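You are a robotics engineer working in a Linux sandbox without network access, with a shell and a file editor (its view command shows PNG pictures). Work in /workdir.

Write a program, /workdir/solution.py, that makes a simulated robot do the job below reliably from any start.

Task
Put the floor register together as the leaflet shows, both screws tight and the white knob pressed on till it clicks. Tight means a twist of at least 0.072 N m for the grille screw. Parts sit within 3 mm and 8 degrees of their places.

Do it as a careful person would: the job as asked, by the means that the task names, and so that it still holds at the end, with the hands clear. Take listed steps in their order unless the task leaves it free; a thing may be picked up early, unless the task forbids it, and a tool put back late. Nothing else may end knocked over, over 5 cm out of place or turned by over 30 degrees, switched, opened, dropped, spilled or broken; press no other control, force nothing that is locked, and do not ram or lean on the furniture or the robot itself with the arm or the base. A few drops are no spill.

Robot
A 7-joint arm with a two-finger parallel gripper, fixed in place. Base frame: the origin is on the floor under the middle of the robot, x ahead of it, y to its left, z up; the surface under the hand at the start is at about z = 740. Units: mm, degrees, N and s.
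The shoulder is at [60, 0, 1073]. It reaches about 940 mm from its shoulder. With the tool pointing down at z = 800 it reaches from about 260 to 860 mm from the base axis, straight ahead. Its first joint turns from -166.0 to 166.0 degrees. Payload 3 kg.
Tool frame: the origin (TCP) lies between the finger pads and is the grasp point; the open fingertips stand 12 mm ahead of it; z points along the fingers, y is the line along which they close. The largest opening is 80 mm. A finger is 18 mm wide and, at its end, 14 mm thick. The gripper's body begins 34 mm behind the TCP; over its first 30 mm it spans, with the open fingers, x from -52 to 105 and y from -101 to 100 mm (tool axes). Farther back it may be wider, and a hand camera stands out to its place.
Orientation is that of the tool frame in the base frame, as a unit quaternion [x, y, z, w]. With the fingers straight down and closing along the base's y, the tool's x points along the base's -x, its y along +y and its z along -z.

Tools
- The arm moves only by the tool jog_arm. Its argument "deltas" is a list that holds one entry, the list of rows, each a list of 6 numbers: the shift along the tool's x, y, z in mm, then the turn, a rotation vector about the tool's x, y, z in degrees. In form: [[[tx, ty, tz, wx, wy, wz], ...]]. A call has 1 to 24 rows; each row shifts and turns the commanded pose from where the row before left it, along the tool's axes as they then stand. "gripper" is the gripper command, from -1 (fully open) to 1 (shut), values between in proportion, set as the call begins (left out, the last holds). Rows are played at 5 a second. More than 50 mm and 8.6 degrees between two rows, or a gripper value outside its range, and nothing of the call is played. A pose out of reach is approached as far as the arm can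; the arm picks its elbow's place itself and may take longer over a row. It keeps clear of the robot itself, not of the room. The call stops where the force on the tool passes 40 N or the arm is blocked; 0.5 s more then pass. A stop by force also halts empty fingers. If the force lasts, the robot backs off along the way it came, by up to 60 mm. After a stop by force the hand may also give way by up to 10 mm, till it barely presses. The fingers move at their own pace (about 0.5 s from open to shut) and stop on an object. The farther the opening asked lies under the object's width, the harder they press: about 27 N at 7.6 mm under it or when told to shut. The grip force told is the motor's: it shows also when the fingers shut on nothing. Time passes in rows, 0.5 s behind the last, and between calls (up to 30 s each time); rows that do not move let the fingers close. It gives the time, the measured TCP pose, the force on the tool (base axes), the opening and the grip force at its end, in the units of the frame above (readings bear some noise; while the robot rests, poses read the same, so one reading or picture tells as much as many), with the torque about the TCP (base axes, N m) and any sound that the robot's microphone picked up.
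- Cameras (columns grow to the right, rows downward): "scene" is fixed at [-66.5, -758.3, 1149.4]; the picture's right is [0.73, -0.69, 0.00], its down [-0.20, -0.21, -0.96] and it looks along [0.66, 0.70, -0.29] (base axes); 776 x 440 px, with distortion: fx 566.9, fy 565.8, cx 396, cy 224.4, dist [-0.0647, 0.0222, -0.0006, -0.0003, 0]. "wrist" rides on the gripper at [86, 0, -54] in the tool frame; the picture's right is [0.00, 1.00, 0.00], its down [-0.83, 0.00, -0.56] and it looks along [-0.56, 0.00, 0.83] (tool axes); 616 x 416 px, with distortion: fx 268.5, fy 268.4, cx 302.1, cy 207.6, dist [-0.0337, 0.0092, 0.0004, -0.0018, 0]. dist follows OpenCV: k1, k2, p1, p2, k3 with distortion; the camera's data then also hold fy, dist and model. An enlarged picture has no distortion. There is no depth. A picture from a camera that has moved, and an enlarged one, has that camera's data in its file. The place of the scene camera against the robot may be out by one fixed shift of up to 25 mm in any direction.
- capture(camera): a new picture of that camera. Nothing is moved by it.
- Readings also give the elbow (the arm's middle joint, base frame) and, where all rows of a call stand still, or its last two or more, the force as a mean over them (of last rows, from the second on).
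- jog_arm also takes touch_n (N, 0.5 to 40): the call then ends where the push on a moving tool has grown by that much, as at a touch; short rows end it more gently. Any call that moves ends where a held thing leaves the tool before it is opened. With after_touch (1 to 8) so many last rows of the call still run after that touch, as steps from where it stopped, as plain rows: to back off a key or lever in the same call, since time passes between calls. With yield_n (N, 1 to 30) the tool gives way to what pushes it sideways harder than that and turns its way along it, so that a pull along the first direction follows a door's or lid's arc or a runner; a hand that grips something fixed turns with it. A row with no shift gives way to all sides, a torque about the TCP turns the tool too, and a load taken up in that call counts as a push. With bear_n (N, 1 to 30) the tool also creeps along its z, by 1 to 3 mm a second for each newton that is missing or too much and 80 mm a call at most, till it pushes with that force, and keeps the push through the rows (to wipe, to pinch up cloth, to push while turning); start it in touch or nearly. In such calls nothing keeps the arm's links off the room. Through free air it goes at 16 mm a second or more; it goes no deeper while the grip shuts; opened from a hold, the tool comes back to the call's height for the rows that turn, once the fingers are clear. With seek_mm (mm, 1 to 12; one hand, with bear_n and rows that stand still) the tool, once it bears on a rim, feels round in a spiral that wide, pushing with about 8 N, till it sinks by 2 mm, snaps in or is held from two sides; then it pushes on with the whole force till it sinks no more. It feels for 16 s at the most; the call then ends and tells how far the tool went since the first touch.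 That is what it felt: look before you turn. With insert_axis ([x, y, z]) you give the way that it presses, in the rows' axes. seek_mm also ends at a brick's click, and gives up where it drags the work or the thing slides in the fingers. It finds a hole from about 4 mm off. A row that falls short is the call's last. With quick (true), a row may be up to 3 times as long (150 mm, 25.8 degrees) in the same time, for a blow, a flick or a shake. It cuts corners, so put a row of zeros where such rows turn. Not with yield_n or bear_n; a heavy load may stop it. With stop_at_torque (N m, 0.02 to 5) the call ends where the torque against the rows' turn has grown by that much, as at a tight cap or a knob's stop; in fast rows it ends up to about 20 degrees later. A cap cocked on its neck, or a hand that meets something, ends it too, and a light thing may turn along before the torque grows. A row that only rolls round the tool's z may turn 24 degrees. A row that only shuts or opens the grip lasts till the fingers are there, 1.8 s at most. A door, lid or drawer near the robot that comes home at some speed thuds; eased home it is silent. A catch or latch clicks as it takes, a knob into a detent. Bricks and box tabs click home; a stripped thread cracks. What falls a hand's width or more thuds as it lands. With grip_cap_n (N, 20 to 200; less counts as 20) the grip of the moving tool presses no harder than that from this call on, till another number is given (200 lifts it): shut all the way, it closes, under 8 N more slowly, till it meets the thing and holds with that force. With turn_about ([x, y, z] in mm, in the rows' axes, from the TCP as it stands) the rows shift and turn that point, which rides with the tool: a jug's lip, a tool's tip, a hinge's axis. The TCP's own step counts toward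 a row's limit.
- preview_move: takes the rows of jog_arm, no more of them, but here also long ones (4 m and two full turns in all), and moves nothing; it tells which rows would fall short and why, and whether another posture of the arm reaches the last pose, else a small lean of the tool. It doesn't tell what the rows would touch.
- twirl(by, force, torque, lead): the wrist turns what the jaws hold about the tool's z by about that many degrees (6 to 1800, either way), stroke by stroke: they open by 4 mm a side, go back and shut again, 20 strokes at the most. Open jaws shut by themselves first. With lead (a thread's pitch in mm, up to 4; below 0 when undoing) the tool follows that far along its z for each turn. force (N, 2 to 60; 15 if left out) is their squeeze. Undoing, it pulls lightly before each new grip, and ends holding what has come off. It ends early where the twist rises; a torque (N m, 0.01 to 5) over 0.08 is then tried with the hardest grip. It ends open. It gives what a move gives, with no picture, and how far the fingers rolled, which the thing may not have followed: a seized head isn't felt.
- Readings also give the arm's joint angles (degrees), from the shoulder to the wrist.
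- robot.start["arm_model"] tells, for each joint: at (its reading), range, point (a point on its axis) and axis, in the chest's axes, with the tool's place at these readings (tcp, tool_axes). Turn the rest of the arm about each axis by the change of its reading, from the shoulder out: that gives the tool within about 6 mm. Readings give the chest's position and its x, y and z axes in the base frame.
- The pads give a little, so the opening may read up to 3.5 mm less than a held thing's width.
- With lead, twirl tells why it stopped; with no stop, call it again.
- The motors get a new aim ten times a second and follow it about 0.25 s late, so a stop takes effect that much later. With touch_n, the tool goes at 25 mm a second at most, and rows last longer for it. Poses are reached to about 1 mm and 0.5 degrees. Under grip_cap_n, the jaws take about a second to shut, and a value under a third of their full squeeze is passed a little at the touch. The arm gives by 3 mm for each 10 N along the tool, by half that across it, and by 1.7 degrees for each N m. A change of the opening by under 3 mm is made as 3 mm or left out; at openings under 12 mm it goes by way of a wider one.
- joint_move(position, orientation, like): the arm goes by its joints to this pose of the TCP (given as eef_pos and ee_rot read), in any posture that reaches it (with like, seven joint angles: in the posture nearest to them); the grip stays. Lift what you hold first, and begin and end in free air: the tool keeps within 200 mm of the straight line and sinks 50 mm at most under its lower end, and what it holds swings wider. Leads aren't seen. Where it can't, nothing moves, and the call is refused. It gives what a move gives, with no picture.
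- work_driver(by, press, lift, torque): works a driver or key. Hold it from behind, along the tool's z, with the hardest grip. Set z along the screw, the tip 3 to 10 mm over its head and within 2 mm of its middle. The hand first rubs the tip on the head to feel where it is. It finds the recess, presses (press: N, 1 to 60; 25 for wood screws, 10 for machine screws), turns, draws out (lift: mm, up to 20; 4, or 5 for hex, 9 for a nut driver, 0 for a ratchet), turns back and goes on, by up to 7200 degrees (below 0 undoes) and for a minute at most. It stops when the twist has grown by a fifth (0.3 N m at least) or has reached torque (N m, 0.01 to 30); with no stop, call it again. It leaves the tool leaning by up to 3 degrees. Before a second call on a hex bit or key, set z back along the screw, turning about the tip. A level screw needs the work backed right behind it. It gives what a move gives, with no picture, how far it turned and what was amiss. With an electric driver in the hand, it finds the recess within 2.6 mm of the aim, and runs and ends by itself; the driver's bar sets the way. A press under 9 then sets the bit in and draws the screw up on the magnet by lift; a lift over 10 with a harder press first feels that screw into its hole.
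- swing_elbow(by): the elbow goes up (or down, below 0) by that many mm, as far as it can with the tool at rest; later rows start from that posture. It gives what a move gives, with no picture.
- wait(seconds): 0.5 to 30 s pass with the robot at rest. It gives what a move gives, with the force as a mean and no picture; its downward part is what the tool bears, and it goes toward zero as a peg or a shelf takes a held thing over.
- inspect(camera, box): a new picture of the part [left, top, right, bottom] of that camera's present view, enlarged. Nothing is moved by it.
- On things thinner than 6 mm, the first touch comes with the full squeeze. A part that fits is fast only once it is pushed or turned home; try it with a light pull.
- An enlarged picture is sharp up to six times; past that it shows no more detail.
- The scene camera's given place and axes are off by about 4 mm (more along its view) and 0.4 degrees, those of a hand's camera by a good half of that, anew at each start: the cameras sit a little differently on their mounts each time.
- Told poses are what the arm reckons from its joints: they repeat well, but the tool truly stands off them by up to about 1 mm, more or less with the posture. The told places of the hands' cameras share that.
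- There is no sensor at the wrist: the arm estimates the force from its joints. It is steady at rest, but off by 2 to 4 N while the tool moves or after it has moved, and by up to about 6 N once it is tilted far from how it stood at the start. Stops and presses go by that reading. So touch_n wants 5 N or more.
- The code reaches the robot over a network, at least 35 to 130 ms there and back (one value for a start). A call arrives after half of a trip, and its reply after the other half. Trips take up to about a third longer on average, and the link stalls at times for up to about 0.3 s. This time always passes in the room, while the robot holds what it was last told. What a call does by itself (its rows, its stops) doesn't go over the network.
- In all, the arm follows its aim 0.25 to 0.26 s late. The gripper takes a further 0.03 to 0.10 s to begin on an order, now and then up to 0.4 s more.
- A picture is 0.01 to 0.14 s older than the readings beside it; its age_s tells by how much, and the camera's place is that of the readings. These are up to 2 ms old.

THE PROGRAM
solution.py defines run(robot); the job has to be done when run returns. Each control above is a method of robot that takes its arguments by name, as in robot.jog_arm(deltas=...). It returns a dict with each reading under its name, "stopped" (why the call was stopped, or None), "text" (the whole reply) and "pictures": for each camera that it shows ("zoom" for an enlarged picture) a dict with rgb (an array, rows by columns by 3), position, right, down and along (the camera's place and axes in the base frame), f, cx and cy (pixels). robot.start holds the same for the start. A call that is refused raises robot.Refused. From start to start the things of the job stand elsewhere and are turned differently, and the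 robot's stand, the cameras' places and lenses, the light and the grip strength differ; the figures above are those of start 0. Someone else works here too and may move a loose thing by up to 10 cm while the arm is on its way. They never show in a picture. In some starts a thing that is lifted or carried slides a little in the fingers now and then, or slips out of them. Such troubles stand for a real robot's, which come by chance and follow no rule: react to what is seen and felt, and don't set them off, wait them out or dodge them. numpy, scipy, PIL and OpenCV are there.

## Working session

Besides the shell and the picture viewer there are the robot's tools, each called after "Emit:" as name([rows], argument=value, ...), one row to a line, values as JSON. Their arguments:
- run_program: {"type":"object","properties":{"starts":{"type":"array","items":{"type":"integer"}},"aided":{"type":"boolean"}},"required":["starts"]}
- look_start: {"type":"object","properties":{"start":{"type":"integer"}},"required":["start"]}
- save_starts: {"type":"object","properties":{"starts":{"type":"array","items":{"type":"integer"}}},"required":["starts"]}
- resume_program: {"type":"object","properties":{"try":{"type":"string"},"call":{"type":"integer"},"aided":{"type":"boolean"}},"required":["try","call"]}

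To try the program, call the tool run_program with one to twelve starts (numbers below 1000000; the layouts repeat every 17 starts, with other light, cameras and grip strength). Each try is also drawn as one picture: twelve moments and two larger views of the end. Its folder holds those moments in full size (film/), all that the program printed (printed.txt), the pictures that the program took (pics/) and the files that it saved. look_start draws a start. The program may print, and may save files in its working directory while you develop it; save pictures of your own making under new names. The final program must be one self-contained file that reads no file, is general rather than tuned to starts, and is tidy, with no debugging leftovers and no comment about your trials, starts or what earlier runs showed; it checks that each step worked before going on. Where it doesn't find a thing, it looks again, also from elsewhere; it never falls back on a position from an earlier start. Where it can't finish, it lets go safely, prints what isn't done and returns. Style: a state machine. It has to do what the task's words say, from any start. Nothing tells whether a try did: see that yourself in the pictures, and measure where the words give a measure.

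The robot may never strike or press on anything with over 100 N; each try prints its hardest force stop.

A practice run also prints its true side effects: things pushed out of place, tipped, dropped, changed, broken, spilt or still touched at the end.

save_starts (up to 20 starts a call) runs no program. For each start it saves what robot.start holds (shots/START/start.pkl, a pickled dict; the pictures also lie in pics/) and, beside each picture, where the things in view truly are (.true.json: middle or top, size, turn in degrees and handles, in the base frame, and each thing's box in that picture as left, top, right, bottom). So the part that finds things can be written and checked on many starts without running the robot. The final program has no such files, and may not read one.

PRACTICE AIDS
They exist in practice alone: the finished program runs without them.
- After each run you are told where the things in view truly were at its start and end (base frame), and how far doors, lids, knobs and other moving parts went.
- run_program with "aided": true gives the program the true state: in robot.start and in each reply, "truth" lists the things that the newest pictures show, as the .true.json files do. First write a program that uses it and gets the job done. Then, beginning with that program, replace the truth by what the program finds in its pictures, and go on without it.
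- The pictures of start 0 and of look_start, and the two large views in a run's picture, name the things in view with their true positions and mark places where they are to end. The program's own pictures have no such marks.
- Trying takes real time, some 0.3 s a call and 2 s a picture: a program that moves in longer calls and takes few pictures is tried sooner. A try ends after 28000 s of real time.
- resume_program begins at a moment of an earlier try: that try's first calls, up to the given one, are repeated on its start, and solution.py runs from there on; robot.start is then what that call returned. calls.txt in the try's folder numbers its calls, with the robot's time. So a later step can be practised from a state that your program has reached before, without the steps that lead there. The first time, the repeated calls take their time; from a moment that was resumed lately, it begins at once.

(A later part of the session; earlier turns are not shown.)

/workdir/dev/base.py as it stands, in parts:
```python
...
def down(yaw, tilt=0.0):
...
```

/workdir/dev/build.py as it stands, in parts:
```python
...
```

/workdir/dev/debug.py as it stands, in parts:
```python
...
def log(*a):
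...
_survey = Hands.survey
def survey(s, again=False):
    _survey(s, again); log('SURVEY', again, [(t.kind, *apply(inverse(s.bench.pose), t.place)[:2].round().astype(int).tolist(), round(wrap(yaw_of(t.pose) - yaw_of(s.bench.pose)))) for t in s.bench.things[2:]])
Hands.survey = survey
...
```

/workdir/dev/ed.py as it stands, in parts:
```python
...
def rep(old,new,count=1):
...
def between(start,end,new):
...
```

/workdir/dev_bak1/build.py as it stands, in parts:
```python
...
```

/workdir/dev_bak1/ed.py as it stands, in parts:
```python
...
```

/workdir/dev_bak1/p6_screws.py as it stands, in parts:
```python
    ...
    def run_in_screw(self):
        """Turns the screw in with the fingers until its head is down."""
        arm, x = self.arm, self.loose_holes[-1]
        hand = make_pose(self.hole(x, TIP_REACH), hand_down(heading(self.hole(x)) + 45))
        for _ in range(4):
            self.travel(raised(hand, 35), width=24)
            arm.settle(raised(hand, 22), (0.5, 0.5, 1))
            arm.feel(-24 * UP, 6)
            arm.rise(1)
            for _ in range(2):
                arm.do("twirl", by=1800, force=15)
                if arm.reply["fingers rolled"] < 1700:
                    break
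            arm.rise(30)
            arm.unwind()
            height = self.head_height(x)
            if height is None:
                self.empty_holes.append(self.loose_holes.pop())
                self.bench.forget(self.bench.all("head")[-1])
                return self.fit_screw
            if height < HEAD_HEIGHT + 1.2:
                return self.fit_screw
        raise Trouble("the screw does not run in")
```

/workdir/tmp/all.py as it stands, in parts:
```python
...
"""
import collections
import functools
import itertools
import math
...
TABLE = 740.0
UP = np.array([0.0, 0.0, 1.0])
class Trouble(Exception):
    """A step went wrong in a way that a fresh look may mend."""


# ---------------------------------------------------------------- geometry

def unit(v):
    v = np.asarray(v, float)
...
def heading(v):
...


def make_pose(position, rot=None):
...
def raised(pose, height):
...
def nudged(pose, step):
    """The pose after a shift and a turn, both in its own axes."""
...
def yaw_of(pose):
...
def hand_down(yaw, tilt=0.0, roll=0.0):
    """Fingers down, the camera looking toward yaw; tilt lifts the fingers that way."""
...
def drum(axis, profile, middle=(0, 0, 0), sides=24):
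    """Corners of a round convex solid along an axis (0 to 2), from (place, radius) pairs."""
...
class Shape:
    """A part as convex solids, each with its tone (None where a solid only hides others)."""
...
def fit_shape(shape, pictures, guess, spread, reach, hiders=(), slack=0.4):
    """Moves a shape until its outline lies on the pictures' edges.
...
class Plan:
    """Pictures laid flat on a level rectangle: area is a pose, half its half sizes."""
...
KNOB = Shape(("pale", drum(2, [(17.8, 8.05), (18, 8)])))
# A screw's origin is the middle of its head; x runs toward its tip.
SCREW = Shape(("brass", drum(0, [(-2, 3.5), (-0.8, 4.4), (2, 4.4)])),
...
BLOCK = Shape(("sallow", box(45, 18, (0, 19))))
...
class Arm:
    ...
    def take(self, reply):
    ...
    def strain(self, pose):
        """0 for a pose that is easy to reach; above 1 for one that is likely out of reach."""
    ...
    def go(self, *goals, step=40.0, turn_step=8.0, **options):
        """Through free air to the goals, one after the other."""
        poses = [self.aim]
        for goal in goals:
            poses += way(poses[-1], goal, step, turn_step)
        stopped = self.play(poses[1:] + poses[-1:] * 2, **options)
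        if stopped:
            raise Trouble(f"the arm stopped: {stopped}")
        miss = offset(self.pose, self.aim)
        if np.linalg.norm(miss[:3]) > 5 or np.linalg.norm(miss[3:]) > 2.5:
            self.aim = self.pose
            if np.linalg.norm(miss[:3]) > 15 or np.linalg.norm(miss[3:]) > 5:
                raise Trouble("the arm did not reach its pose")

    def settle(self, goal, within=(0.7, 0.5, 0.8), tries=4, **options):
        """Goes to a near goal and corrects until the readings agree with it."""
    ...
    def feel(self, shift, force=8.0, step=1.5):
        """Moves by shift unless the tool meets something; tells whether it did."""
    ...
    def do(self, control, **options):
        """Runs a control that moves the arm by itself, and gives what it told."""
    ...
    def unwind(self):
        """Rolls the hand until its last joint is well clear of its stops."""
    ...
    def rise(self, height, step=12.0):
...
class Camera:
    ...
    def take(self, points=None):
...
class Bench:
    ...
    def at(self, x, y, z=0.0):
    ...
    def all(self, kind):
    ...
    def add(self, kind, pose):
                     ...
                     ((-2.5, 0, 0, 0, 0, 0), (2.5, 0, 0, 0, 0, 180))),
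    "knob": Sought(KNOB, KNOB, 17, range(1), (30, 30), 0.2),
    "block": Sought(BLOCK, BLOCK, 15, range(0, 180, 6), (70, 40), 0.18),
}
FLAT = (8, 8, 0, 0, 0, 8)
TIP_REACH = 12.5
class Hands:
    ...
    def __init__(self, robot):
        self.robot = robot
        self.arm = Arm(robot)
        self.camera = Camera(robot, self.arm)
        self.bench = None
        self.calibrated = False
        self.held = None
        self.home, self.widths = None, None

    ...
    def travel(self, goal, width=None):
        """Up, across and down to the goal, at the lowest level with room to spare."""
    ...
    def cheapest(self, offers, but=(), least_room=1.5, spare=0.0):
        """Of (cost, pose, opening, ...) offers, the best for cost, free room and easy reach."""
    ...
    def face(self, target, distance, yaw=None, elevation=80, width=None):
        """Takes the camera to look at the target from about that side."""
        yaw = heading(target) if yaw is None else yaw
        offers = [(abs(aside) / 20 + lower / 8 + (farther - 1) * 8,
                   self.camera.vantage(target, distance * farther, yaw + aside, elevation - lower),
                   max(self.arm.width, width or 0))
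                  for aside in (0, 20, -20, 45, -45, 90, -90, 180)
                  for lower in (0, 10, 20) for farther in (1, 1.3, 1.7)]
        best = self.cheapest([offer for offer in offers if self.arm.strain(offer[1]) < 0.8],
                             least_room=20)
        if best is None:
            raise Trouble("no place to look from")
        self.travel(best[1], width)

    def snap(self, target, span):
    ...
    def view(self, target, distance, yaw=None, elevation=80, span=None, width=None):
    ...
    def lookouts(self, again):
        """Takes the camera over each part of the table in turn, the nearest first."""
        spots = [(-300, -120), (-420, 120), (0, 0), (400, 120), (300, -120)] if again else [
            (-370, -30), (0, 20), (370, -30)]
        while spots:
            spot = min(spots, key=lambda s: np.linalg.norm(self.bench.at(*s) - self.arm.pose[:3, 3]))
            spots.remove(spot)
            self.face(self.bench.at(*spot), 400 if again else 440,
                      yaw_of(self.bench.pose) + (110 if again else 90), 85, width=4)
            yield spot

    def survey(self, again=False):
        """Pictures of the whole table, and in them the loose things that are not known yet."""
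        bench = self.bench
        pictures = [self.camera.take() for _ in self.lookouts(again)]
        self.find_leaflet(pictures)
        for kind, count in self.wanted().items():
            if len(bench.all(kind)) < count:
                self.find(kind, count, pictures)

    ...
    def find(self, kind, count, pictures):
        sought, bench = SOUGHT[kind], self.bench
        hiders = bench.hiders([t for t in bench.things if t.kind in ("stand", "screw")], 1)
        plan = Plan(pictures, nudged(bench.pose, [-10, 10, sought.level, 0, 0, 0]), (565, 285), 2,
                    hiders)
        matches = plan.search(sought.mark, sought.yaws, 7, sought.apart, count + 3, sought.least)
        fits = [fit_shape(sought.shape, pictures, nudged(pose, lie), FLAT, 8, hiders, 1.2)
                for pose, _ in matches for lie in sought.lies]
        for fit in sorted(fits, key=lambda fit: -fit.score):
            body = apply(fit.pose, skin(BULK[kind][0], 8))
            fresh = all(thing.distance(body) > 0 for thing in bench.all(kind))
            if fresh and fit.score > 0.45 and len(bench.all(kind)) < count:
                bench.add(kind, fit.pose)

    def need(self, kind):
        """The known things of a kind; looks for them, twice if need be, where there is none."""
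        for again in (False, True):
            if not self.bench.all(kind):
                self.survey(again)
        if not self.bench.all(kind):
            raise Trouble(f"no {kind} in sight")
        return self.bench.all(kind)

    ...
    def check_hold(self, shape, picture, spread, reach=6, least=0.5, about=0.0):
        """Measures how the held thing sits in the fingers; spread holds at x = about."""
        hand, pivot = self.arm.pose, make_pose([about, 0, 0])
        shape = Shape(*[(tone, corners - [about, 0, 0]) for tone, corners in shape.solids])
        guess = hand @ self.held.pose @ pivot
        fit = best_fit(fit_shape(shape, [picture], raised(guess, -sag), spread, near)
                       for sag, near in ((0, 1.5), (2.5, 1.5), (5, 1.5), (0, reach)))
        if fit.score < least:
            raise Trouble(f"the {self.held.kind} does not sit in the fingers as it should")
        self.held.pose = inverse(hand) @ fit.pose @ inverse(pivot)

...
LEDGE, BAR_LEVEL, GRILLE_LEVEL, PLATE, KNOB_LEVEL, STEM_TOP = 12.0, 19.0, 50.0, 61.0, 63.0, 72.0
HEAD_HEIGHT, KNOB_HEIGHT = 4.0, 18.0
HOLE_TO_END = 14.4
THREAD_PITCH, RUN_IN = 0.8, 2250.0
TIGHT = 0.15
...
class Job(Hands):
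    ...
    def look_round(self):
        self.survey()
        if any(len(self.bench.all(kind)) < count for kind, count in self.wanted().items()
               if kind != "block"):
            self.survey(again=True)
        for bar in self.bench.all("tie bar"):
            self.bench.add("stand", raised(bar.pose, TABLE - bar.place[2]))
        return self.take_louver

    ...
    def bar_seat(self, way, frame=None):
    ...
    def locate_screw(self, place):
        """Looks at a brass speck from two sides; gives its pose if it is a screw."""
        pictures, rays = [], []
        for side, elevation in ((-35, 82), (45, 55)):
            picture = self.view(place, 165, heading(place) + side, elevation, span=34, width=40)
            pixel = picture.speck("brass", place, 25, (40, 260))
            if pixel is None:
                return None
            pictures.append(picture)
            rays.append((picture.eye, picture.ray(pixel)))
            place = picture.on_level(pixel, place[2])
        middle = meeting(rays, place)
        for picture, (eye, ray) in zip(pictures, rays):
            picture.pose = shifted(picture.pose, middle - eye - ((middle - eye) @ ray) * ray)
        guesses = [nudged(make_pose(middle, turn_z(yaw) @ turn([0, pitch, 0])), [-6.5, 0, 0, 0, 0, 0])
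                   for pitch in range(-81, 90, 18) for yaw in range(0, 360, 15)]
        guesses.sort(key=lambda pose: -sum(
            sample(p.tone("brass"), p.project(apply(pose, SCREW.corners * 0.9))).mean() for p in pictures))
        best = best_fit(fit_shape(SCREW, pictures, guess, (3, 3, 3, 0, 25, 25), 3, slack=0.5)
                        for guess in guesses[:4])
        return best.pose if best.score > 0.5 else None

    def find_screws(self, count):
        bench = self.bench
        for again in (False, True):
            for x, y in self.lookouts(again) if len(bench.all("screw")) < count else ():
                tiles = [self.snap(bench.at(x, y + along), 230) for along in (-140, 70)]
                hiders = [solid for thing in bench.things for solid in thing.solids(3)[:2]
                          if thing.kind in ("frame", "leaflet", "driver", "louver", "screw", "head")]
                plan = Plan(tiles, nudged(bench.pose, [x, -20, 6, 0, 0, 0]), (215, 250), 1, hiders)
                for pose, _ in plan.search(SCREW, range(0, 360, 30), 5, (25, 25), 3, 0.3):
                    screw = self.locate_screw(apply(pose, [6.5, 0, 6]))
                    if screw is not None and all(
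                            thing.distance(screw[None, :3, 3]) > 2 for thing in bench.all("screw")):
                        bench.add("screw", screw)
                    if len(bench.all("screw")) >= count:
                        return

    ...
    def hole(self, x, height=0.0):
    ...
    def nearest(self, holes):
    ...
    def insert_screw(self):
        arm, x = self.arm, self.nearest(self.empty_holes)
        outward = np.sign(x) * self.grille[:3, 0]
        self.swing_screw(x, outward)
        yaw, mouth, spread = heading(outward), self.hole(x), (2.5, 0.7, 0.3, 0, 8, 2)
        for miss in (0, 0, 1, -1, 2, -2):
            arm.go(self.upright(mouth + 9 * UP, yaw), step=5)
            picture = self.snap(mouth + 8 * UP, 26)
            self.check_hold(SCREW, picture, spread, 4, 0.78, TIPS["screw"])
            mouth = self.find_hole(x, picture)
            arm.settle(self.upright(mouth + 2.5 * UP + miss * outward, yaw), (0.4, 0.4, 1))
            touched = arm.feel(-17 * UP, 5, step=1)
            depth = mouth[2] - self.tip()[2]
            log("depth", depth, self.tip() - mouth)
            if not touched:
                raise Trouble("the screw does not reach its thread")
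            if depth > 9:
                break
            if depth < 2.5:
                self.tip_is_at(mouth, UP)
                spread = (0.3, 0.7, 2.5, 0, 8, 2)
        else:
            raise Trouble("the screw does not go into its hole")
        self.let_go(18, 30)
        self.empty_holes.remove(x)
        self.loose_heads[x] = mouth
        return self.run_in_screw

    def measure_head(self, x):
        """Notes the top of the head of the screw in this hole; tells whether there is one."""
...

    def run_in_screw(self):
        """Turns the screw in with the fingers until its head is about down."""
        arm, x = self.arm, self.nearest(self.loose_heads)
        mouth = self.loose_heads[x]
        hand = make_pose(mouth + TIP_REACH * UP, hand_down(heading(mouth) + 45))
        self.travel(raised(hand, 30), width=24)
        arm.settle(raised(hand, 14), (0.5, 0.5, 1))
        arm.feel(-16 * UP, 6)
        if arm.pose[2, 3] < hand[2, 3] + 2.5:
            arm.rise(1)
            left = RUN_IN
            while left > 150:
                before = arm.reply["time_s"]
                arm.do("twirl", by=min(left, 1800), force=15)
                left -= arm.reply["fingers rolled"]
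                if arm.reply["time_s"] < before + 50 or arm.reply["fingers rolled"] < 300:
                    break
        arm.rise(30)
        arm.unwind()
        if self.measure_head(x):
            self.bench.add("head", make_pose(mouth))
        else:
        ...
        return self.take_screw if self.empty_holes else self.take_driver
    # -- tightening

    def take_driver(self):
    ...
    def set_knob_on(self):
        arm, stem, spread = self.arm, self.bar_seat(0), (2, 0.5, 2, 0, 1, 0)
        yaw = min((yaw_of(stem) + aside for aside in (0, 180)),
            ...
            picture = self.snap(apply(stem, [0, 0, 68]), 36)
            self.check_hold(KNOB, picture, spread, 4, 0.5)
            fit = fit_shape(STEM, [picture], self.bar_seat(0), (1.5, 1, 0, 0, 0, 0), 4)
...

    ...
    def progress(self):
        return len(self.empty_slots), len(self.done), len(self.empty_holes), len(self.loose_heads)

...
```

```bash
cd /workdir && python3 - <<'E'
import sys; sys.path.insert(0,'dev')
from ed import *
rep('''    """A step went wrong in a way that a fresh look may mend."""
''','''    """A step went wrong in a way that a fresh look may mend."""


class OutOfReach(Trouble):
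    """The arm fell short of a pose."""
''')
rep('''raise Trouble("the arm did not reach its pose")''','''raise OutOfReach("the arm did not reach its pose")''')
rep("import collections\n","import collections\nimport contextlib\n")
rep('''for lower in (0, 10, 20) for farther''','''for lower in (0, 10, 20, 32) for farther''')
rep('''        best = self.cheapest([offer for offer in offers if self.arm.strain(offer[1]) < 0.8],
                             least_room=20)
        if best is None:
            raise Trouble("no place to look from")
        self.travel(best[1], width)
''','''        best = self.cheapest([offer for offer in offers if self.arm.strain(offer[1]) < 0.7],
                             least_room=20)
        if best is None:
            raise OutOfReach("no place to look from")
        with contextlib.suppress(OutOfReach):
            self.travel(best[1], width)
''')
rep('''            self.face(self.bench.at(*spot), 400 if again else 440,
                      yaw_of(self.bench.pose) + (110 if again else 90), 85, width=4)
            yield spot
''','''            try:
                self.face(self.bench.at(*spot), 400 if again else 440,
                          yaw_of(self.bench.pose) + (110 if again else 90), 85, 4 if again else 80)
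            except OutOfReach:
                continue
            yield spot
''')
rep('''    def survey(self, again=False):
        """Pictures of the whole table, and in them the loose things that are not known yet."""
        bench = self.bench
        pictures = [self.camera.take() for _ in self.lookouts(again)]
''','''    def survey(self):
        """Pictures of the whole table, and in them the loose things that are not known yet."""
        bench = self.bench
        pictures = [self.camera.take() for _ in self.lookouts(again=next(self.surveys) % 2)]
''')
rep('''        self.calibrated = False
''','''        self.calibrated = False
        self.surveys = itertools.count()
''')
rep('''        for again in (False, True):
            if not self.bench.all(kind):
                self.survey(again)
''','''        for _ in range(2):
            if not self.bench.all(kind):
                self.survey()
''')
rep("self.survey(again=True)","self.survey()")
rep('''def survey(s, again=False):
    _survey(s, again); log('SURVEY', again, ''','''def survey(s):
    _survey(s); log('SURVEY', ''')
rep('''        fits = [fit_shape(sought.shape, pictures, nudged(pose, lie), FLAT, 8, hiders, 1.2)
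                for pose, _ in matches for lie in sought.lies]
        for fit in sorted(fits, key=lambda fit: -fit.score):
''','''        fits = [(fit_shape(sought.shape, pictures, nudged(pose, lie), FLAT, 8, hiders, 1.2), match)
                for pose, match in matches for lie in sought.lies]
        for fit, _ in sorted(fits, key=lambda pair: -pair[0].score * pair[1]):
''')
rep('''KNOB, KNOB, 17, range(1), (30, 30), 0.2)''','''KNOB, KNOB, 17, range(1), (30, 30), 0.3)''')
rep('''BLOCK, BLOCK, 15, range(0, 180, 6), (70, 40), 0.18)''','''BLOCK, BLOCK, 15, range(0, 180, 6), (70, 40), 0.23)''')
rep("fit.score > 0.45 and len","fit.score > 0.42 and len")
# knob foot
rep('''# A screw's origin''','''KNOB_FOOT = Shape(("pale", drum(2, [(0, 9.6), (14, 9.6)], sides=48)),
                  sharp=lambda points: points[:, 2] < 0.2)
# A screw's origin''')
rep('''shape = Shape(*[(tone, corners - [about, 0, 0]) for tone, corners in shape.solids])''','''shape = Shape(*[(tone, corners - [about, 0, 0]) for tone, corners in shape.solids],
                      sharp=shape.sharp)''')
rep("self.check_hold(KNOB, picture, spread, 4, 0.5)","self.check_hold(KNOB_FOOT, picture, spread, 4, 0.55)")
rep("self.bar_seat(0), (2, 0.5, 2, 0, 1, 0)","self.bar_seat(0), (0.7, 0.5, 2.5, 0, 1, 0)")
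# screws
rep('''            picture = self.view(place, 165, heading(place) + side, elevation, span=34, width=40)
''','''            try:
                picture = self.view(place, 165, heading(place) + side, elevation, span=34, width=40)
            except OutOfReach:
                return None
''')
rep('''                plan = Plan(tiles, nudged(bench.pose, [x, -20, 6, 0, 0, 0]), (215, 250), 1, hiders)
''','''                plan = Plan(tiles, nudged(bench.pose, [np.clip(x, -340, 330), -15, 6, 0, 0, 0]),
                            (220, 250), 1, hiders)
''')
between('''    def run_in_screw(self):''','''    # -- tightening''' if False else None,'''    def twirl_screw(self, top, turns):
        """Twirls the head whose top is there, with the fingertips just clear of the grille."""
        arm = self.arm
        hand = make_pose([*top[:2], TABLE + PLATE + TIP_REACH], hand_down(heading(top) + 45))
        self.travel(raised(hand, 30), width=24)
        arm.settle(raised(hand, 14), (0.5, 0.5, 1))
        arm.feel(-17 * UP, 6)
        if arm.pose[2, 3] < hand[2, 3] + 2.5:
            arm.rise(1.2)
            left = 360 * turns
            while left > 150:
                before = arm.reply["time_s"]
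                arm.do("twirl", by=min(left, 1800), force=15)
                left -= arm.reply["fingers rolled"]
                if arm.reply["time_s"] < before + 50 or arm.reply["stopped"]:
                    break
        arm.rise(30)
        arm.unwind()

    def run_in_screw(self):
        """Turns the screw in with the fingers until its head is about down."""
        x = self.nearest(self.loose_heads)
        for _ in range(3):
            proud = self.loose_heads[x][2] - self.hole(x, HEAD_HEIGHT)[2]
            if proud < 1.2:
                break
            self.twirl_screw(self.loose_heads[x], proud / THREAD_PITCH)
            if not self.measure_head(x):
                self.empty_holes.append(x)
                del self.loose_heads[x]
                return self.take_screw
        self.bench.add("head", make_pose(self.hole(x)))
        return self.take_screw if self.empty_holes else self.take_driver

''')
rep("self.loose_heads[x] = mouth\n","self.loose_heads[x] = mouth + (HEAD_HEIGHT + THREAD_LENGTH) * UP\n")
rep("THREAD_PITCH, RUN_IN = 0.8, 2250.0","THREAD_PITCH, THREAD_LENGTH = 0.8, 5.0")
rep('''                left -= arm.reply["fingers rolled"]''','''                left -= arm.reply.get("fingers rolled", left)''')
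rep('''        return len(self.empty_slots), len(self.done), len(self.empty_holes), len(self.loose_heads)''','''        return (len(self.empty_slots), len(self.done), len(self.empty_holes),
                round(sum(top[2] for top in self.loose_heads.values())))''')
E
python3 dev/build.py dev
```

```text
2023 lines
```

Emit:
run_program(starts=[136,137,138,139,140,158,142,143,144,145,146,147])

```text
start 136: the program ran to its end; ended at 580 s after 367 calls; force stops 0; side effects: none; picture: runs/044_start136/film.png
truly, at the start (base frame, mm): louver middle [441.0, 244.0, 750.0], turned -100.0 degrees; louver middle [470.0, 352.0, 750.0], turned -12.0 degrees; louver middle [382.0, 431.0, 750.0], turned 5.0 degrees; louver middle [496.0, 496.0, 750.0], turned -97.0 degrees; louver middle [652.0, 516.0, 750.0], turned -4.0 degrees; louver middle [687.0, 314.0, 750.0], turned 178.0 degrees; louver middle [592.0, 370.0, 750.0], turned 55.0 degrees; tie bar middle [724.0, -330.0, 772.0], turned -78.0 degrees; floor grille middle [430.0, 14.0, 745.0], turned -82.0 degrees; grille screw middle [697.0, -75.0, 744.0], turned -172.0 degrees; grille screw middle [485.0, -121.0, 754.0], turned 120.0 degrees; slide knob middle [588.0, -339.0, 749.0], turned 116.0 degrees; cross screwdriver middle [403.0, -293.0, 755.0], turned -83.0 degrees; screw block middle [540.0, -240.0, 749.0], turned -90.0 degrees; register frame middle [595.0, 50.0, 768.0], turned -90.0 degrees
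truly, at the end (base frame, mm): louver middle [441.0, 244.0, 750.0], turned -100.0 degrees; louver middle [595.0, 176.0, 762.0], turned -90.0 degrees; louver middle [595.0, 134.0, 762.0], turned -90.0 degrees; louver middle [597.0, 75.0, 758.0], turned -63.0 degrees; louver middle [693.0, 313.0, 750.0], turned 180.0 degrees; louver middle [601.0, 271.0, 750.0], turned 51.0 degrees; tie bar middle [724.0, -330.0, 772.0], turned -78.0 degrees; floor grille middle [430.0, 14.0, 745.0], turned -82.0 degrees; grille screw middle [697.0, -75.0, 744.0], turned -172.0 degrees; grille screw middle [485.0, -121.0, 754.0], turned 120.0 degrees; slide knob middle [588.0, -339.0, 749.0], turned 116.0 degrees; register frame middle [595.0, 50.0, 768.0], turned -90.0 degrees; leaflet middle [867.0, 34.0, 873.0], turned -89.0 degrees
seat_louver: the arm stopped: stopped in row 10: the held thing left the tool; the commanded pose is now the measured one
seat_louver: the arm stopped: stopped in row 21: the held thing left the tool; the commanded pose is now the measured one
seat_louver: the louver does not go down into its notches
seat_louver: the louver does not go down into its notches
seat_louver: the louver does not go down into its notches
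seat_louver: the louver does not go down into its notches
seat_louver: the louver does not go down into its notches
seat_louver: the louver does not go down into its notches
seat_louver: the louver does not go down into its notches
Not done: 4 louvers, the tie bar, the grille, the knob, 2 screws to put in
calls 367 pics 49 sim 580s real 592s cpu 18s

start 137: the program ran to its end; ended at 1687 s after 727 calls; force stops 2, the hardest at 40 N; side effects: none; picture: runs/044_start137/film.png
truly, at the start (base frame, mm): louver middle [400.0, 294.0, 750.0], turned -92.0 degrees; louver middle [406.0, 361.0, 750.0], turned -91.0 degrees; louver middle [402.0, 431.0, 750.0], turned -89.0 degrees; louver middle [390.0, 535.0, 750.0], turned -15.0 degrees; louver middle [563.0, 535.0, 750.0], turned -54.0 degrees; louver middle [639.0, 315.0, 750.0], turned -173.0 degrees; louver middle [524.0, 323.0, 750.0], turned 179.0 degrees; tie bar middle [565.0, -329.0, 772.0], turned -91.0 degrees; floor grille middle [354.0, 72.0, 745.0], turned -88.0 degrees; grille screw middle [464.0, -22.0, 743.0], turned -169.0 degrees; grille screw middle [616.0, -395.0, 743.0], turned -72.0 degrees; slide knob middle [724.0, -288.0, 749.0], turned 21.0 degrees; register frame middle [545.0, 50.0, 768.0], turned -90.0 degrees; leaflet middle [795.0, 43.0, 873.0], turned -91.0 degrees
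truly, at the end (base frame, mm): louver middle [545.0, 135.0, 772.0], turned -90.0 degrees; louver middle [545.0, 93.0, 770.0], turned -90.0 degrees; louver middle [544.0, 177.0, 773.0], turned -90.0 degrees; louver middle [545.0, 51.0, 768.0], turned -90.0 degrees; louver middle [545.0, -33.0, 765.0], turned -90.0 degrees; louver middle [545.0, 9.0, 767.0], turned -90.0 degrees; tie bar middle [545.0, 50.0, 792.0], turned -90.0 degrees; floor grille middle [545.0, 50.0, 801.0], turned 90.0 degrees; grille screw middle [546.0, -113.0, 795.0], turned 127.0 degrees; slide knob middle [724.0, -288.0, 749.0], turned 21.0 degrees; cross screwdriver middle [547.0, 252.0, 802.0], turned 76.0 degrees
seat_louver: the louver does not sit in the fingers as it should
take_louver: the arm stopped: stopped in row 5: the held thing left the tool; the commanded pose is now the measured one
seat_grille: the grille does not sit in the fingers as it should
seat_grille: the grille does not sit in the fingers as it should
run_in_screw: the arm stopped: stopped in row 5: the held thing left the tool; the commanded pose is now the measured one
tighten_screw: the arm stopped: stopped in row 5: the held thing left the tool; the commanded pose is now the measured one
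take_driver: no driver in sight
take_driver: no driver in sight
take_driver: no driver in sight
take_driver: no driver in sight
take_driver: no driver in sight
take_driver: no driver in sight
take_driver: no driver in sight
Not done: the knob, 1 screws to tighten
calls 727 pics 137 sim 1687s real 2092s cpu 119s

start 138: the program ran to its end; ended at 1168 s after 485 calls; force stops 2, the hardest at 40 N; side effects: none; picture: runs/044_start138/film.png
truly, at the start (base frame, mm): louver middle [400.0, 371.0, 750.0], turned -86.0 degrees; louver middle [385.0, 452.0, 750.0], turned 114.0 degrees; louver middle [459.0, 553.0, 750.0], turned -114.0 degrees; louver middle [331.0, 647.0, 750.0], turned 40.0 degrees; louver middle [656.0, 413.0, 750.0], turned 1.0 degrees; louver middle [559.0, 446.0, 750.0], turned -11.0 degrees; louver middle [683.0, 534.0, 750.0], turned 97.0 degrees; tie bar middle [571.0, -212.0, 772.0], turned -94.0 degrees; floor grille middle [372.0, 134.0, 745.0], turned -85.0 degrees; grille screw middle [682.0, -288.0, 743.0], turned -21.0 degrees; grille screw middle [647.0, -189.0, 743.0], turned 84.0 degrees; slide knob middle [419.0, -240.0, 749.0], turned -44.0 degrees; screw block middle [490.0, -140.0, 749.0], turned -90.0 degrees; register frame middle [545.0, 150.0, 768.0], turned -90.0 degrees; leaflet middle [762.0, 49.0, 873.0], turned -87.0 degrees; slotted block middle [571.0, -212.0, 749.0], turned -94.0 degrees
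truly, at the end (base frame, mm): louver middle [545.0, 192.0, 762.0], turned -90.0 degrees; louver middle [544.0, 24.0, 762.0], turned -90.0 degrees; louver middle [545.0, 150.0, 762.0], turned -90.0 degrees; louver middle [545.0, 108.0, 762.0], turned -90.0 degrees; louver middle [545.0, 234.0, 762.0], turned -90.0 degrees; louver middle [546.0, 276.0, 762.0], turned -90.0 degrees; louver middle [544.0, 66.0, 762.0], turned -90.0 degrees; tie bar middle [545.0, 151.0, 786.0], turned -91.0 degrees; floor grille middle [545.0, 151.0, 795.0], turned -90.0 degrees; grille screw middle [544.0, -13.0, 795.0], turned 123.0 degrees; grille screw middle [545.0, 313.0, 795.0], turned -92.0 degrees; slide knob middle [545.0, 151.0, 812.0], turned 61.0 degrees; register frame middle [545.0, 150.0, 768.0], turned -90.0 degrees; leaflet middle [762.0, 49.0, 873.0], turned -87.0 degrees; screw block middle [490.0, -140.0, 749.0], turned -90.0 degrees
take_driver: the arm stopped: stopped in row 3: the force on the tool passed its limit at 40 N (the readings are from after the stop); the commanded pose is now the measured one
calls 485 pics 69 sim 1168s real 1630s cpu 22s

start 139: the program ran to its end; ended at 1391 s after 647 calls; force stops 5, the hardest at 40 N; side effects: none; picture: runs/044_start139/film.png
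truly, at the start (base frame, mm): louver middle [501.0, -57.0, 750.0], turned -151.0 degrees; louver middle [605.0, -7.0, 750.0], turned -23.0 degrees; louver middle [736.0, 44.0, 750.0], turned 94.0 degrees; louver middle [575.0, 136.0, 750.0], turned 147.0 degrees; louver middle [601.0, -160.0, 750.0], turned 20.0 degrees; louver middle [712.0, -230.0, 750.0], turned -43.0 degrees; louver middle [678.0, -93.0, 750.0], turned 66.0 degrees; tie bar middle [286.0, -717.0, 772.0], turned -126.0 degrees; floor grille middle [271.0, -256.0, 745.0], turned -128.0 degrees; grille screw middle [272.0, -188.0, 750.0], turned 33.0 degrees; grille screw middle [398.0, -536.0, 743.0], turned 24.0 degrees; slide knob middle [247.0, -470.0, 749.0], turned -142.0 degrees
truly, at the end (base frame, mm): louver middle [451.0, -320.0, 762.0], turned -135.0 degrees; louver middle [510.0, -261.0, 762.0], turned -135.0 degrees; louver middle [361.0, -409.0, 762.0], turned -135.0 degrees; louver middle [421.0, -350.0, 762.0], turned -135.0 degrees; louver middle [391.0, -379.0, 762.0], turned -135.0 degrees; louver middle [481.0, -290.0, 762.0], turned -135.0 degrees; tie bar middle [421.0, -350.0, 786.0], turned 45.0 degrees; floor grille middle [421.0, -349.0, 795.0], turned 45.0 degrees; slide knob middle [247.0, -470.0, 749.0], turned -142.0 degrees; cross screwdriver middle [-41.0, -489.0, 755.0], turned -82.0 degrees; screw block middle [177.0, -516.0, 749.0], turned -135.0 degrees
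take_screw: the fingers missed the screw
take_screw: the fingers missed the screw
take_screw: the arm stopped: stopped in row 3: the force on the tool passed its limit at 40 N (the readings are from after the stop); the commanded pose is now the measured one
insert_screw: the screw does not sit in the fingers as it should
align_driver: the arm stopped: stopped in row 4: the held thing left the tool; the commanded pose is now the measured one
take_driver: the arm did not reach its pose
take_driver: the arm did not reach its pose
take_driver: the arm did not reach its pose
take_driver: the arm did not reach its pose
take_driver: the arm did not reach its pose
take_driver: the arm did not reach its pose
Not done: the knob, 2 screws to tighten
calls 647 pics 94 sim 1391s real 1640s cpu 38s

start 140: the program ran to its end; ended at 1105 s after 618 calls; force stops 1, the hardest at 40 N; side effects: none; picture: runs/044_start140/film.png
truly, at the start (base frame, mm): louver middle [452.0, 280.0, 750.0], turned -73.0 degrees; louver middle [816.0, 320.0, 750.0], turned -112.0 degrees; louver middle [704.0, 212.0, 750.0], turned 8.0 degrees; louver middle [588.0, 479.0, 750.0], turned 61.0 degrees; louver middle [390.0, 404.0, 750.0], turned -105.0 degrees; louver middle [601.0, 319.0, 750.0], turned -34.0 degrees; louver middle [387.0, 514.0, 750.0], turned -180.0 degrees; tie bar middle [669.0, -301.0, 772.0], turned -96.0 degrees; floor grille middle [416.0, 12.0, 745.0], turned -96.0 degrees; grille screw middle [582.0, -162.0, 743.0], turned 92.0 degrees; slide knob middle [598.0, -258.0, 749.0], turned 163.0 degrees
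truly, at the end (base frame, mm): louver middle [595.0, 7.0, 762.0], turned -90.0 degrees; louver middle [594.0, 49.0, 762.0], turned -90.0 degrees; louver middle [595.0, -35.0, 762.0], turned -90.0 degrees; louver middle [594.0, 133.0, 762.0], turned -90.0 degrees; louver middle [595.0, -77.0, 762.0], turned -90.0 degrees; louver middle [594.0, 91.0, 762.0], turned -90.0 degrees; tie bar middle [594.0, 50.0, 786.0], turned -90.0 degrees; floor grille middle [594.0, 50.0, 795.0], turned -90.0 degrees; grille screw middle [594.0, -114.0, 795.0], turned 110.0 degrees; slide knob middle [598.0, -258.0, 749.0], turned 163.0 degrees; slotted block middle [668.0, -301.0, 749.0], turned -96.0 degrees; screw block middle [540.0, -240.0, 749.0], turned -90.0 degrees; leaflet middle [849.0, -17.0, 873.0], turned -90.0 degrees
take_screw: no screw in sight
take_screw: no screw in sight
take_screw: no screw in sight
take_screw: no screw in sight
take_screw: no screw in sight
Not done: the knob, 2 screws to put in
calls 618 pics 145 sim 1105s real 1396s cpu 31s

start 158: the program ran to its end; ended at 375 s after 227 calls; force stops 0; side effects: none; picture: runs/044_start158/film.png
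truly, at the start (base frame, mm): louver middle [454.0, 423.0, 750.0], turned 151.0 degrees; louver middle [585.0, 427.0, 750.0], turned -74.0 degrees; louver middle [432.0, 528.0, 750.0], turned -81.0 degrees; louver middle [453.0, 648.0, 750.0], turned -165.0 degrees; louver middle [792.0, 437.0, 750.0], turned 50.0 degrees; louver middle [566.0, 612.0, 750.0], turned -70.0 degrees; louver middle [613.0, 510.0, 750.0], turned -90.0 degrees; tie bar middle [681.0, -187.0, 772.0], turned -93.0 degrees; floor grille middle [456.0, 146.0, 745.0], turned -90.0 degrees; grille screw middle [614.0, -219.0, 743.0], turned -80.0 degrees; grille screw middle [501.0, 75.0, 755.0], turned 3.0 degrees; slide knob middle [624.0, -327.0, 749.0], turned -42.0 degrees; register frame middle [645.0, 150.0, 768.0], turned -90.0 degrees; screw block middle [590.0, -140.0, 749.0], turned -90.0 degrees; leaflet middle [881.0, 106.0, 873.0], turned -85.0 degrees; cross screwdriver middle [440.0, -225.0, 755.0], turned -89.0 degrees
truly, at the end (base frame, mm): louver middle [646.0, 277.0, 762.0], turned -90.0 degrees; louver middle [645.0, 108.0, 762.0], turned -90.0 degrees; louver middle [646.0, 234.0, 762.0], turned -90.0 degrees; louver middle [645.0, 151.0, 762.0], turned -90.0 degrees; louver middle [792.0, 437.0, 750.0], turned 50.0 degrees; louver middle [646.0, 66.0, 762.0], turned -90.0 degrees; louver middle [646.0, 192.0, 762.0], turned -90.0 degrees; tie bar middle [681.0, -187.0, 772.0], turned -93.0 degrees; floor grille middle [456.0, 146.0, 745.0], turned -90.0 degrees; grille screw middle [614.0, -219.0, 743.0], turned -80.0 degrees; grille screw middle [501.0, 75.0, 755.0], turned 3.0 degrees; slide knob middle [624.0, -327.0, 749.0], turned -42.0 degrees
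take_louver: no louver can be gripped
take_louver: no louver can be gripped
take_louver: no louver can be gripped
take_louver: no louver can be gripped
take_louver: no louver can be gripped
take_louver: no louver can be gripped
take_louver: no louver can be gripped
Not done: 1 louvers, the tie bar, the grille, the knob, 2 screws to put in
calls 227 pics 48 sim 375s real 378s cpu 38s

start 142: the program ran to its end; ended at 1308 s after 543 calls; force stops 2, the hardest at 40 N; side effects: none; picture: runs/044_start142/film.png
truly, at the start (base frame, mm): louver middle [448.0, 351.0, 750.0], turned -100.0 degrees; louver middle [357.0, 564.0, 750.0], turned -111.0 degrees; louver middle [329.0, 402.0, 750.0], turned -40.0 degrees; louver middle [487.0, 564.0, 750.0], turned -134.0 degrees; louver middle [573.0, 296.0, 750.0], turned 36.0 degrees; louver middle [695.0, 282.0, 750.0], turned 7.0 degrees; louver middle [689.0, 482.0, 750.0], turned 70.0 degrees; tie bar middle [572.0, -301.0, 772.0], turned -92.0 degrees; floor grille middle [379.0, 60.0, 745.0], turned -84.0 degrees; grille screw middle [412.0, -202.0, 743.0], turned -157.0 degrees; grille screw middle [691.0, -310.0, 743.0], turned -70.0 degrees; slide knob middle [631.0, -438.0, 749.0], turned 149.0 degrees; register frame middle [545.0, 50.0, 768.0], turned -90.0 degrees
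truly, at the end (base frame, mm): louver middle [544.0, 51.0, 762.0], turned -90.0 degrees; louver middle [545.0, 135.0, 762.0], turned -90.0 degrees; louver middle [545.0, 93.0, 762.0], turned -90.0 degrees; louver middle [545.0, 177.0, 762.0], turned -90.0 degrees; louver middle [544.0, -75.0, 762.0], turned -90.0 degrees; louver middle [544.0, 9.0, 762.0], turned -90.0 degrees; louver middle [544.0, -33.0, 762.0], turned -90.0 degrees; tie bar middle [545.0, 51.0, 786.0], turned -90.0 degrees; floor grille middle [545.0, 51.0, 795.0], turned 90.0 degrees; grille screw middle [544.0, 214.0, 795.0], turned -57.0 degrees; grille screw middle [544.0, -112.0, 795.0], turned 85.0 degrees; slide knob middle [545.0, 51.0, 812.0], turned -102.0 degrees; register frame middle [544.0, 51.0, 768.0], turned -90.0 degrees; leaflet middle [813.0, -22.0, 873.0], turned -90.0 degrees; screw block middle [495.0, -241.0, 749.0], turned -88.0 degrees; slotted block middle [571.0, -301.0, 749.0], turned -92.0 degrees
calls 543 pics 76 sim 1308s real 1844s cpu 24s

start 143: the program ran to its end; ended at 980 s after 429 calls; force stops 3, the hardest at 40 N; side effects: none; picture: runs/044_start143/film.png
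truly, at the start (base frame, mm): louver middle [291.0, 545.0, 750.0], turned 159.0 degrees; louver middle [161.0, 532.0, 750.0], turned -41.0 degrees; louver middle [128.0, 431.0, 750.0], turned 47.0 degrees; louver middle [92.0, 662.0, 750.0], turned 69.0 degrees; louver middle [429.0, 620.0, 750.0], turned -129.0 degrees; louver middle [340.0, 780.0, 750.0], turned 145.0 degrees; louver middle [183.0, 777.0, 750.0], turned 2.0 degrees; tie bar middle [758.0, 226.0, 772.0], turned -44.0 degrees; floor grille middle [401.0, 282.0, 745.0], turned -49.0 degrees; grille screw middle [744.0, 69.0, 743.0], turned -136.0 degrees; slide knob middle [818.0, 266.0, 749.0], turned -124.0 degrees; register frame middle [491.0, 421.0, 768.0], turned -45.0 degrees
truly, at the end (base frame, mm): louver middle [432.0, 481.0, 762.0], turned -45.0 degrees; louver middle [402.0, 510.0, 762.0], turned -45.0 degrees; louver middle [551.0, 362.0, 762.0], turned -45.0 degrees; louver middle [521.0, 392.0, 762.0], turned -45.0 degrees; louver middle [461.0, 451.0, 762.0], turned -45.0 degrees; louver middle [491.0, 421.0, 762.0], turned -45.0 degrees; louver middle [580.0, 332.0, 762.0], turned -45.0 degrees; tie bar middle [491.0, 422.0, 786.0], turned 135.0 degrees; floor grille middle [491.0, 421.0, 795.0], turned -45.0 degrees; grille screw middle [606.0, 306.0, 795.0], turned -149.0 degrees; slide knob middle [818.0, 266.0, 749.0], turned -124.0 degrees; cross screwdriver middle [676.0, 74.0, 755.0], turned -49.0 degrees; screw block middle [658.0, 177.0, 749.0], turned -45.0 degrees; slotted block middle [758.0, 226.0, 749.0], turned -44.0 degrees; register frame middle [491.0, 421.0, 768.0], turned -45.0 degrees
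run_in_screw: the arm stopped: stopped in row 4: the held thing left the tool; the commanded pose is now the measured one
run_in_screw: the arm stopped: stopped in row 3: the held thing left the tool; the commanded pose is now the measured one
run_in_screw: the arm stopped: stopped in row 3: the held thing left the tool; the commanded pose is now the measured one
take_driver: the driver cannot be gripped
take_driver: the driver cannot be gripped
take_driver: the driver cannot be gripped
take_driver: the driver cannot be gripped
take_driver: the driver cannot be gripped
take_driver: the driver cannot be gripped
take_driver: the driver cannot be gripped
Not done: the knob, 2 screws to tighten
calls 429 pics 62 sim 980s real 1380s cpu 20s

start 144: the program ran to its end; ended at 653 s after 391 calls; force stops 0; side effects: none; picture: runs/044_start144/film.png
truly, at the start (base frame, mm): louver middle [548.0, 292.0, 750.0], turned 54.0 degrees; louver middle [385.0, 370.0, 750.0], turned -33.0 degrees; louver middle [378.0, 496.0, 750.0], turned 133.0 degrees; louver middle [485.0, 469.0, 750.0], turned -9.0 degrees; louver middle [711.0, 315.0, 750.0], turned 154.0 degrees; louver middle [678.0, 449.0, 750.0], turned 168.0 degrees; louver middle [652.0, 140.0, 750.0], turned 7.0 degrees; tie bar middle [582.0, -366.0, 772.0], turned -106.0 degrees; floor grille middle [374.0, 5.0, 745.0], turned -92.0 degrees; grille screw middle [668.0, -65.0, 743.0], turned -93.0 degrees; grille screw middle [395.0, -217.0, 743.0], turned -64.0 degrees; slide knob middle [649.0, -174.0, 749.0], turned 54.0 degrees
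truly, at the end (base frame, mm): louver middle [545.0, -42.0, 762.0], turned -90.0 degrees; louver middle [545.0, -84.0, 762.0], turned -90.0 degrees; louver middle [489.0, 472.0, 750.0], turned -9.0 degrees; louver middle [545.0, 126.0, 762.0], turned -90.0 degrees; louver middle [678.0, 451.0, 750.0], turned 167.0 degrees; louver middle [560.0, 75.0, 750.0], turned -2.0 degrees; tie bar middle [582.0, -366.0, 772.0], turned -106.0 degrees; floor grille middle [374.0, 5.0, 745.0], turned -92.0 degrees; grille screw middle [668.0, -65.0, 743.0], turned -93.0 degrees; grille screw middle [395.0, -217.0, 743.0], turned -64.0 degrees; slide knob middle [649.0, -174.0, 749.0], turned 54.0 degrees
seat_louver: the arm stopped: stopped in row 12: the held thing left the tool; the commanded pose is now the measured one
seat_louver: the louver does not go down into its notches
seat_louver: the louver does not go down into its notches
recover: the arm stopped: stopped in row 21: the held thing left the tool; the commanded pose is now the measured one
seat_louver: the louver does not go down into its notches
seat_louver: the louver does not go down into its notches
seat_louver: the arm stopped: stopped in row 4: the held thing left the tool; the commanded pose is now the measured one
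seat_louver: the louver does not go down into its notches
seat_louver: the louver does not go down into its notches
Not done: 3 louvers, the tie bar, the grille, the knob, 2 screws to put in
calls 391 pics 53 sim 653s real 669s cpu 23s

start 145: the program ran to its end; ended at 1001 s after 478 calls; force stops 1, the hardest at 40 N; side effects: none; picture: runs/044_start145/film.png
truly, at the start (base frame, mm): louver middle [420.0, 240.0, 750.0], turned -101.0 degrees; louver middle [410.0, 363.0, 750.0], turned -96.0 degrees; louver middle [314.0, 390.0, 750.0], turned 173.0 degrees; louver middle [411.0, 488.0, 750.0], turned 93.0 degrees; louver middle [562.0, 223.0, 750.0], turned -83.0 degrees; louver middle [540.0, 345.0, 750.0], turned -90.0 degrees; louver middle [592.0, 438.0, 750.0], turned 161.0 degrees; tie bar middle [676.0, -345.0, 772.0], turned -76.0 degrees; floor grille middle [380.0, 2.0, 745.0], turned -91.0 degrees; grille screw middle [398.0, -88.0, 751.0], turned -51.0 degrees; grille screw middle [340.0, -207.0, 743.0], turned -175.0 degrees; slide knob middle [564.0, -452.0, 749.0], turned -12.0 degrees
truly, at the end (base frame, mm): louver middle [546.0, 85.0, 762.0], turned -90.0 degrees; louver middle [545.0, 42.0, 762.0], turned -90.0 degrees; louver middle [545.0, -41.0, 762.0], turned -90.0 degrees; louver middle [544.0, -83.0, 762.0], turned -90.0 degrees; louver middle [545.0, 1.0, 762.0], turned -90.0 degrees; louver middle [545.0, 127.0, 762.0], turned -90.0 degrees; tie bar middle [545.0, 0.0, 786.0], turned 90.0 degrees; floor grille middle [545.0, 1.0, 795.0], turned 90.0 degrees; grille screw middle [394.0, 221.0, 750.0], turned 41.0 degrees; slide knob middle [564.0, -452.0, 749.0], turned -12.0 degrees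; register frame middle [545.0, 0.0, 768.0], turned -90.0 degrees; leaflet middle [810.0, 84.0, 873.0], turned -91.0 degrees
take_louver: the fingers missed the louver
take_screw: something is in the way of the screw
take_screw: the arm did not reach its pose
Not done: the knob, 1 screws to put in, 1 screws to tighten
calls 478 pics 71 sim 1001s real 1158s cpu 28s

start 146: the program ran to its end; ended at 375 s after 258 calls; force stops 12, the hardest at 57 N; side effects: fr louver0 is still touched; picture: runs/044_start146/film.png
truly, at the start (base frame, mm): louver middle [402.0, 328.0, 750.0], turned -83.0 degrees; louver middle [481.0, 446.0, 750.0], turned -88.0 degrees; louver middle [524.0, 583.0, 750.0], turned -133.0 degrees; louver middle [352.0, 441.0, 750.0], turned 143.0 degrees; louver middle [511.0, 342.0, 750.0], turned 25.0 degrees; louver middle [362.0, 583.0, 750.0], turned 64.0 degrees; louver middle [643.0, 354.0, 750.0], turned -156.0 degrees; tie bar middle [566.0, -289.0, 772.0], turned -81.0 degrees; floor grille middle [397.0, 87.0, 745.0], turned -90.0 degrees; grille screw middle [642.0, -244.0, 743.0], turned -99.0 degrees; grille screw middle [658.0, -354.0, 743.0], turned -17.0 degrees; slide knob middle [754.0, -251.0, 749.0], turned -102.0 degrees; register frame middle [545.0, 100.0, 768.0], turned -90.0 degrees; screw block middle [490.0, -190.0, 749.0], turned -90.0 degrees; leaflet middle [753.0, 15.0, 873.0], turned -89.0 degrees
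truly, at the end (base frame, mm): louver middle [409.0, 350.0, 762.0], turned -84.0 degrees; louver middle [481.0, 446.0, 750.0], turned -88.0 degrees; louver middle [524.0, 583.0, 750.0], turned -133.0 degrees; louver middle [511.0, 342.0, 750.0], turned 25.0 degrees; louver middle [546.0, 17.0, 762.0], turned -90.0 degrees; louver middle [545.0, 227.0, 762.0], turned -90.0 degrees; tie bar middle [566.0, -289.0, 772.0], turned -81.0 degrees; floor grille middle [397.0, 87.0, 745.0], turned -90.0 degrees; grille screw middle [642.0, -244.0, 743.0], turned -99.0 degrees; grille screw middle [658.0, -354.0, 743.0], turned -17.0 degrees; slide knob middle [754.0, -251.0, 749.0], turned -102.0 degrees; register frame middle [545.0, 101.0, 768.0], turned -90.0 degrees
in row 3: the force on the tool passed its limit at 50 N (the readings are from after the stop); the commanded pose is now the measured one
recover: the arm stopped: stopped in row 5: the force on the tool passed its limit at 52 N (the readings are from after the stop); the commanded pose is now the measured one
recover: the arm stopped: stopped in row 3: the force on the tool passed its limit at 50 N (the readings are from after the stop); the commanded pose is now the measured one
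seat_louver: the louver does not sit in the fingers as it should
seat_louver: the louver does not sit in the fingers as it should
recover: the arm stopped: stopped in row 3: the force on the tool passed its limit at 55 N (the readings are from after the stop); the commanded pose is now the measured one
recover: the arm stopped: stopped in row 3: the force on the tool passed its limit at 48 N (the readings are from after the stop); the commanded pose is now the measured one
recover: the arm stopped: stopped in row 3: the force on the tool passed its limit at 48 N (the readings are from after the stop); the commanded pose is now the measured one
seat_louver: the louver does not sit in the fingers as it should
seat_louver: the louver does not sit in the fingers as it should
recover: the arm stopped: stopped in row 3: the force on the tool passed its limit at 49 N (the readings are from after the stop); the commanded pose is now the measured one
recover: the arm stopped: stopped in row 3: the force on the tool passed its limit at 51 N (the readings are from after the stop); the commanded pose is now the measured one
recover: the arm stopped: stopped in row 3: the force on the tool passed its limit at 47 N (the readings are from after the stop); the commanded pose is now the measured one
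seat_louver: the louver does not sit in the fingers as it should
recover: the arm stopped: stopped in row 15: the force on the tool passed its limit at 48 N (the readings are from after the stop); the commanded pose is now the measured one
recover: the arm stopped: stopped in row 3: the force on the tool passed its limit at 57 N (the readings are from after the stop); the commanded pose is now the measured one
recover: the arm stopped: stopped in row 3: the force on the tool passed its limit at 48 N (the readings are from after the stop); the commanded pose is now the measured one
Not done: 4 louvers, the tie bar, the grille, the knob, 2 screws to put in
calls 258 pics 31 sim 375s real 455s cpu 16s

start 147: the program ran to its end; ended at 1503 s after 660 calls; force stops 2, the hardest at 48 N; side effects: none; picture: runs/044_start147/film.png
truly, at the start (base frame, mm): louver middle [516.0, -21.0, 750.0], turned -127.0 degrees; louver middle [555.0, 143.0, 750.0], turned -47.0 degrees; louver middle [607.0, 96.0, 750.0], turned -50.0 degrees; louver middle [701.0, 137.0, 750.0], turned -138.0 degrees; louver middle [778.0, 77.0, 750.0], turned 126.0 degrees; louver middle [671.0, -53.0, 750.0], turned -5.0 degrees; louver middle [756.0, -147.0, 750.0], turned 175.0 degrees; tie bar middle [219.0, -581.0, 772.0], turned -125.0 degrees; floor grille middle [351.0, -184.0, 745.0], turned -142.0 degrees; grille screw middle [285.0, -173.0, 754.0], turned -79.0 degrees; grille screw middle [279.0, -217.0, 749.0], turned -176.0 degrees; slide knob middle [324.0, -449.0, 749.0], turned -38.0 degrees; screw block middle [247.0, -445.0, 749.0], turned -135.0 degrees; register frame middle [491.0, -279.0, 768.0], turned -135.0 degrees; cross screwdriver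 middle [131.0, -436.0, 755.0], turned -142.0 degrees; leaflet middle [598.0, -459.0, 873.0], turned -128.0 degrees
truly, at the end (base frame, mm): louver middle [491.0, -279.0, 762.0], turned -135.0 degrees; louver middle [402.0, -368.0, 762.0], turned -135.0 degrees; louver middle [432.0, -338.0, 762.0], turned -135.0 degrees; louver middle [551.0, -220.0, 762.0], turned -135.0 degrees; louver middle [581.0, -190.0, 762.0], turned -135.0 degrees; louver middle [462.0, -309.0, 762.0], turned -135.0 degrees; louver middle [521.0, -249.0, 762.0], turned -135.0 degrees; tie bar middle [491.0, -279.0, 786.0], turned 45.0 degrees; floor grille middle [491.0, -279.0, 795.0], turned -135.0 degrees; grille screw middle [376.0, -394.0, 795.0], turned -12.0 degrees; grille screw middle [607.0, -164.0, 795.0], turned -99.0 degrees; slide knob middle [491.0, -279.0, 812.0], turned -29.0 degrees; register frame middle [491.0, -279.0, 768.0], turned -135.0 degrees; leaflet middle [598.0, -459.0, 873.0], turned -128.0 degrees; screw block middle [247.0, -445.0, 749.0], turned -135.0 degrees; cross screwdriver middle [127.0, -432.0, 755.0], turned -142.0 degrees
seat_louver: the louver does not go down into its notches
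seat_louver: the louver does not sit in the fingers as it should
take_louver: the louver is not where it was
seat_louver: the arm stopped: stopped in row 4: the held thing left the tool; the commanded pose is now the measured one
insert_screw: the arm stopped: stopped in row 11: the held thing left the tool; the commanded pose is now the measured one
run_in_screw: the arm stopped: stopped in row 4: the held thing left the tool; the commanded pose is now the measured one
run_in_screw: the arm stopped: stopped in row 1: the force on the tool passed its limit at 40 N (the readings are from after the stop); the commanded pose is now the measured one
align_driver: the arm stopped: stopped in row 6: the held thing left the tool; the commanded pose is now the measured one
calls 660 pics 95 sim 1503s real 1860s cpu 39s
```

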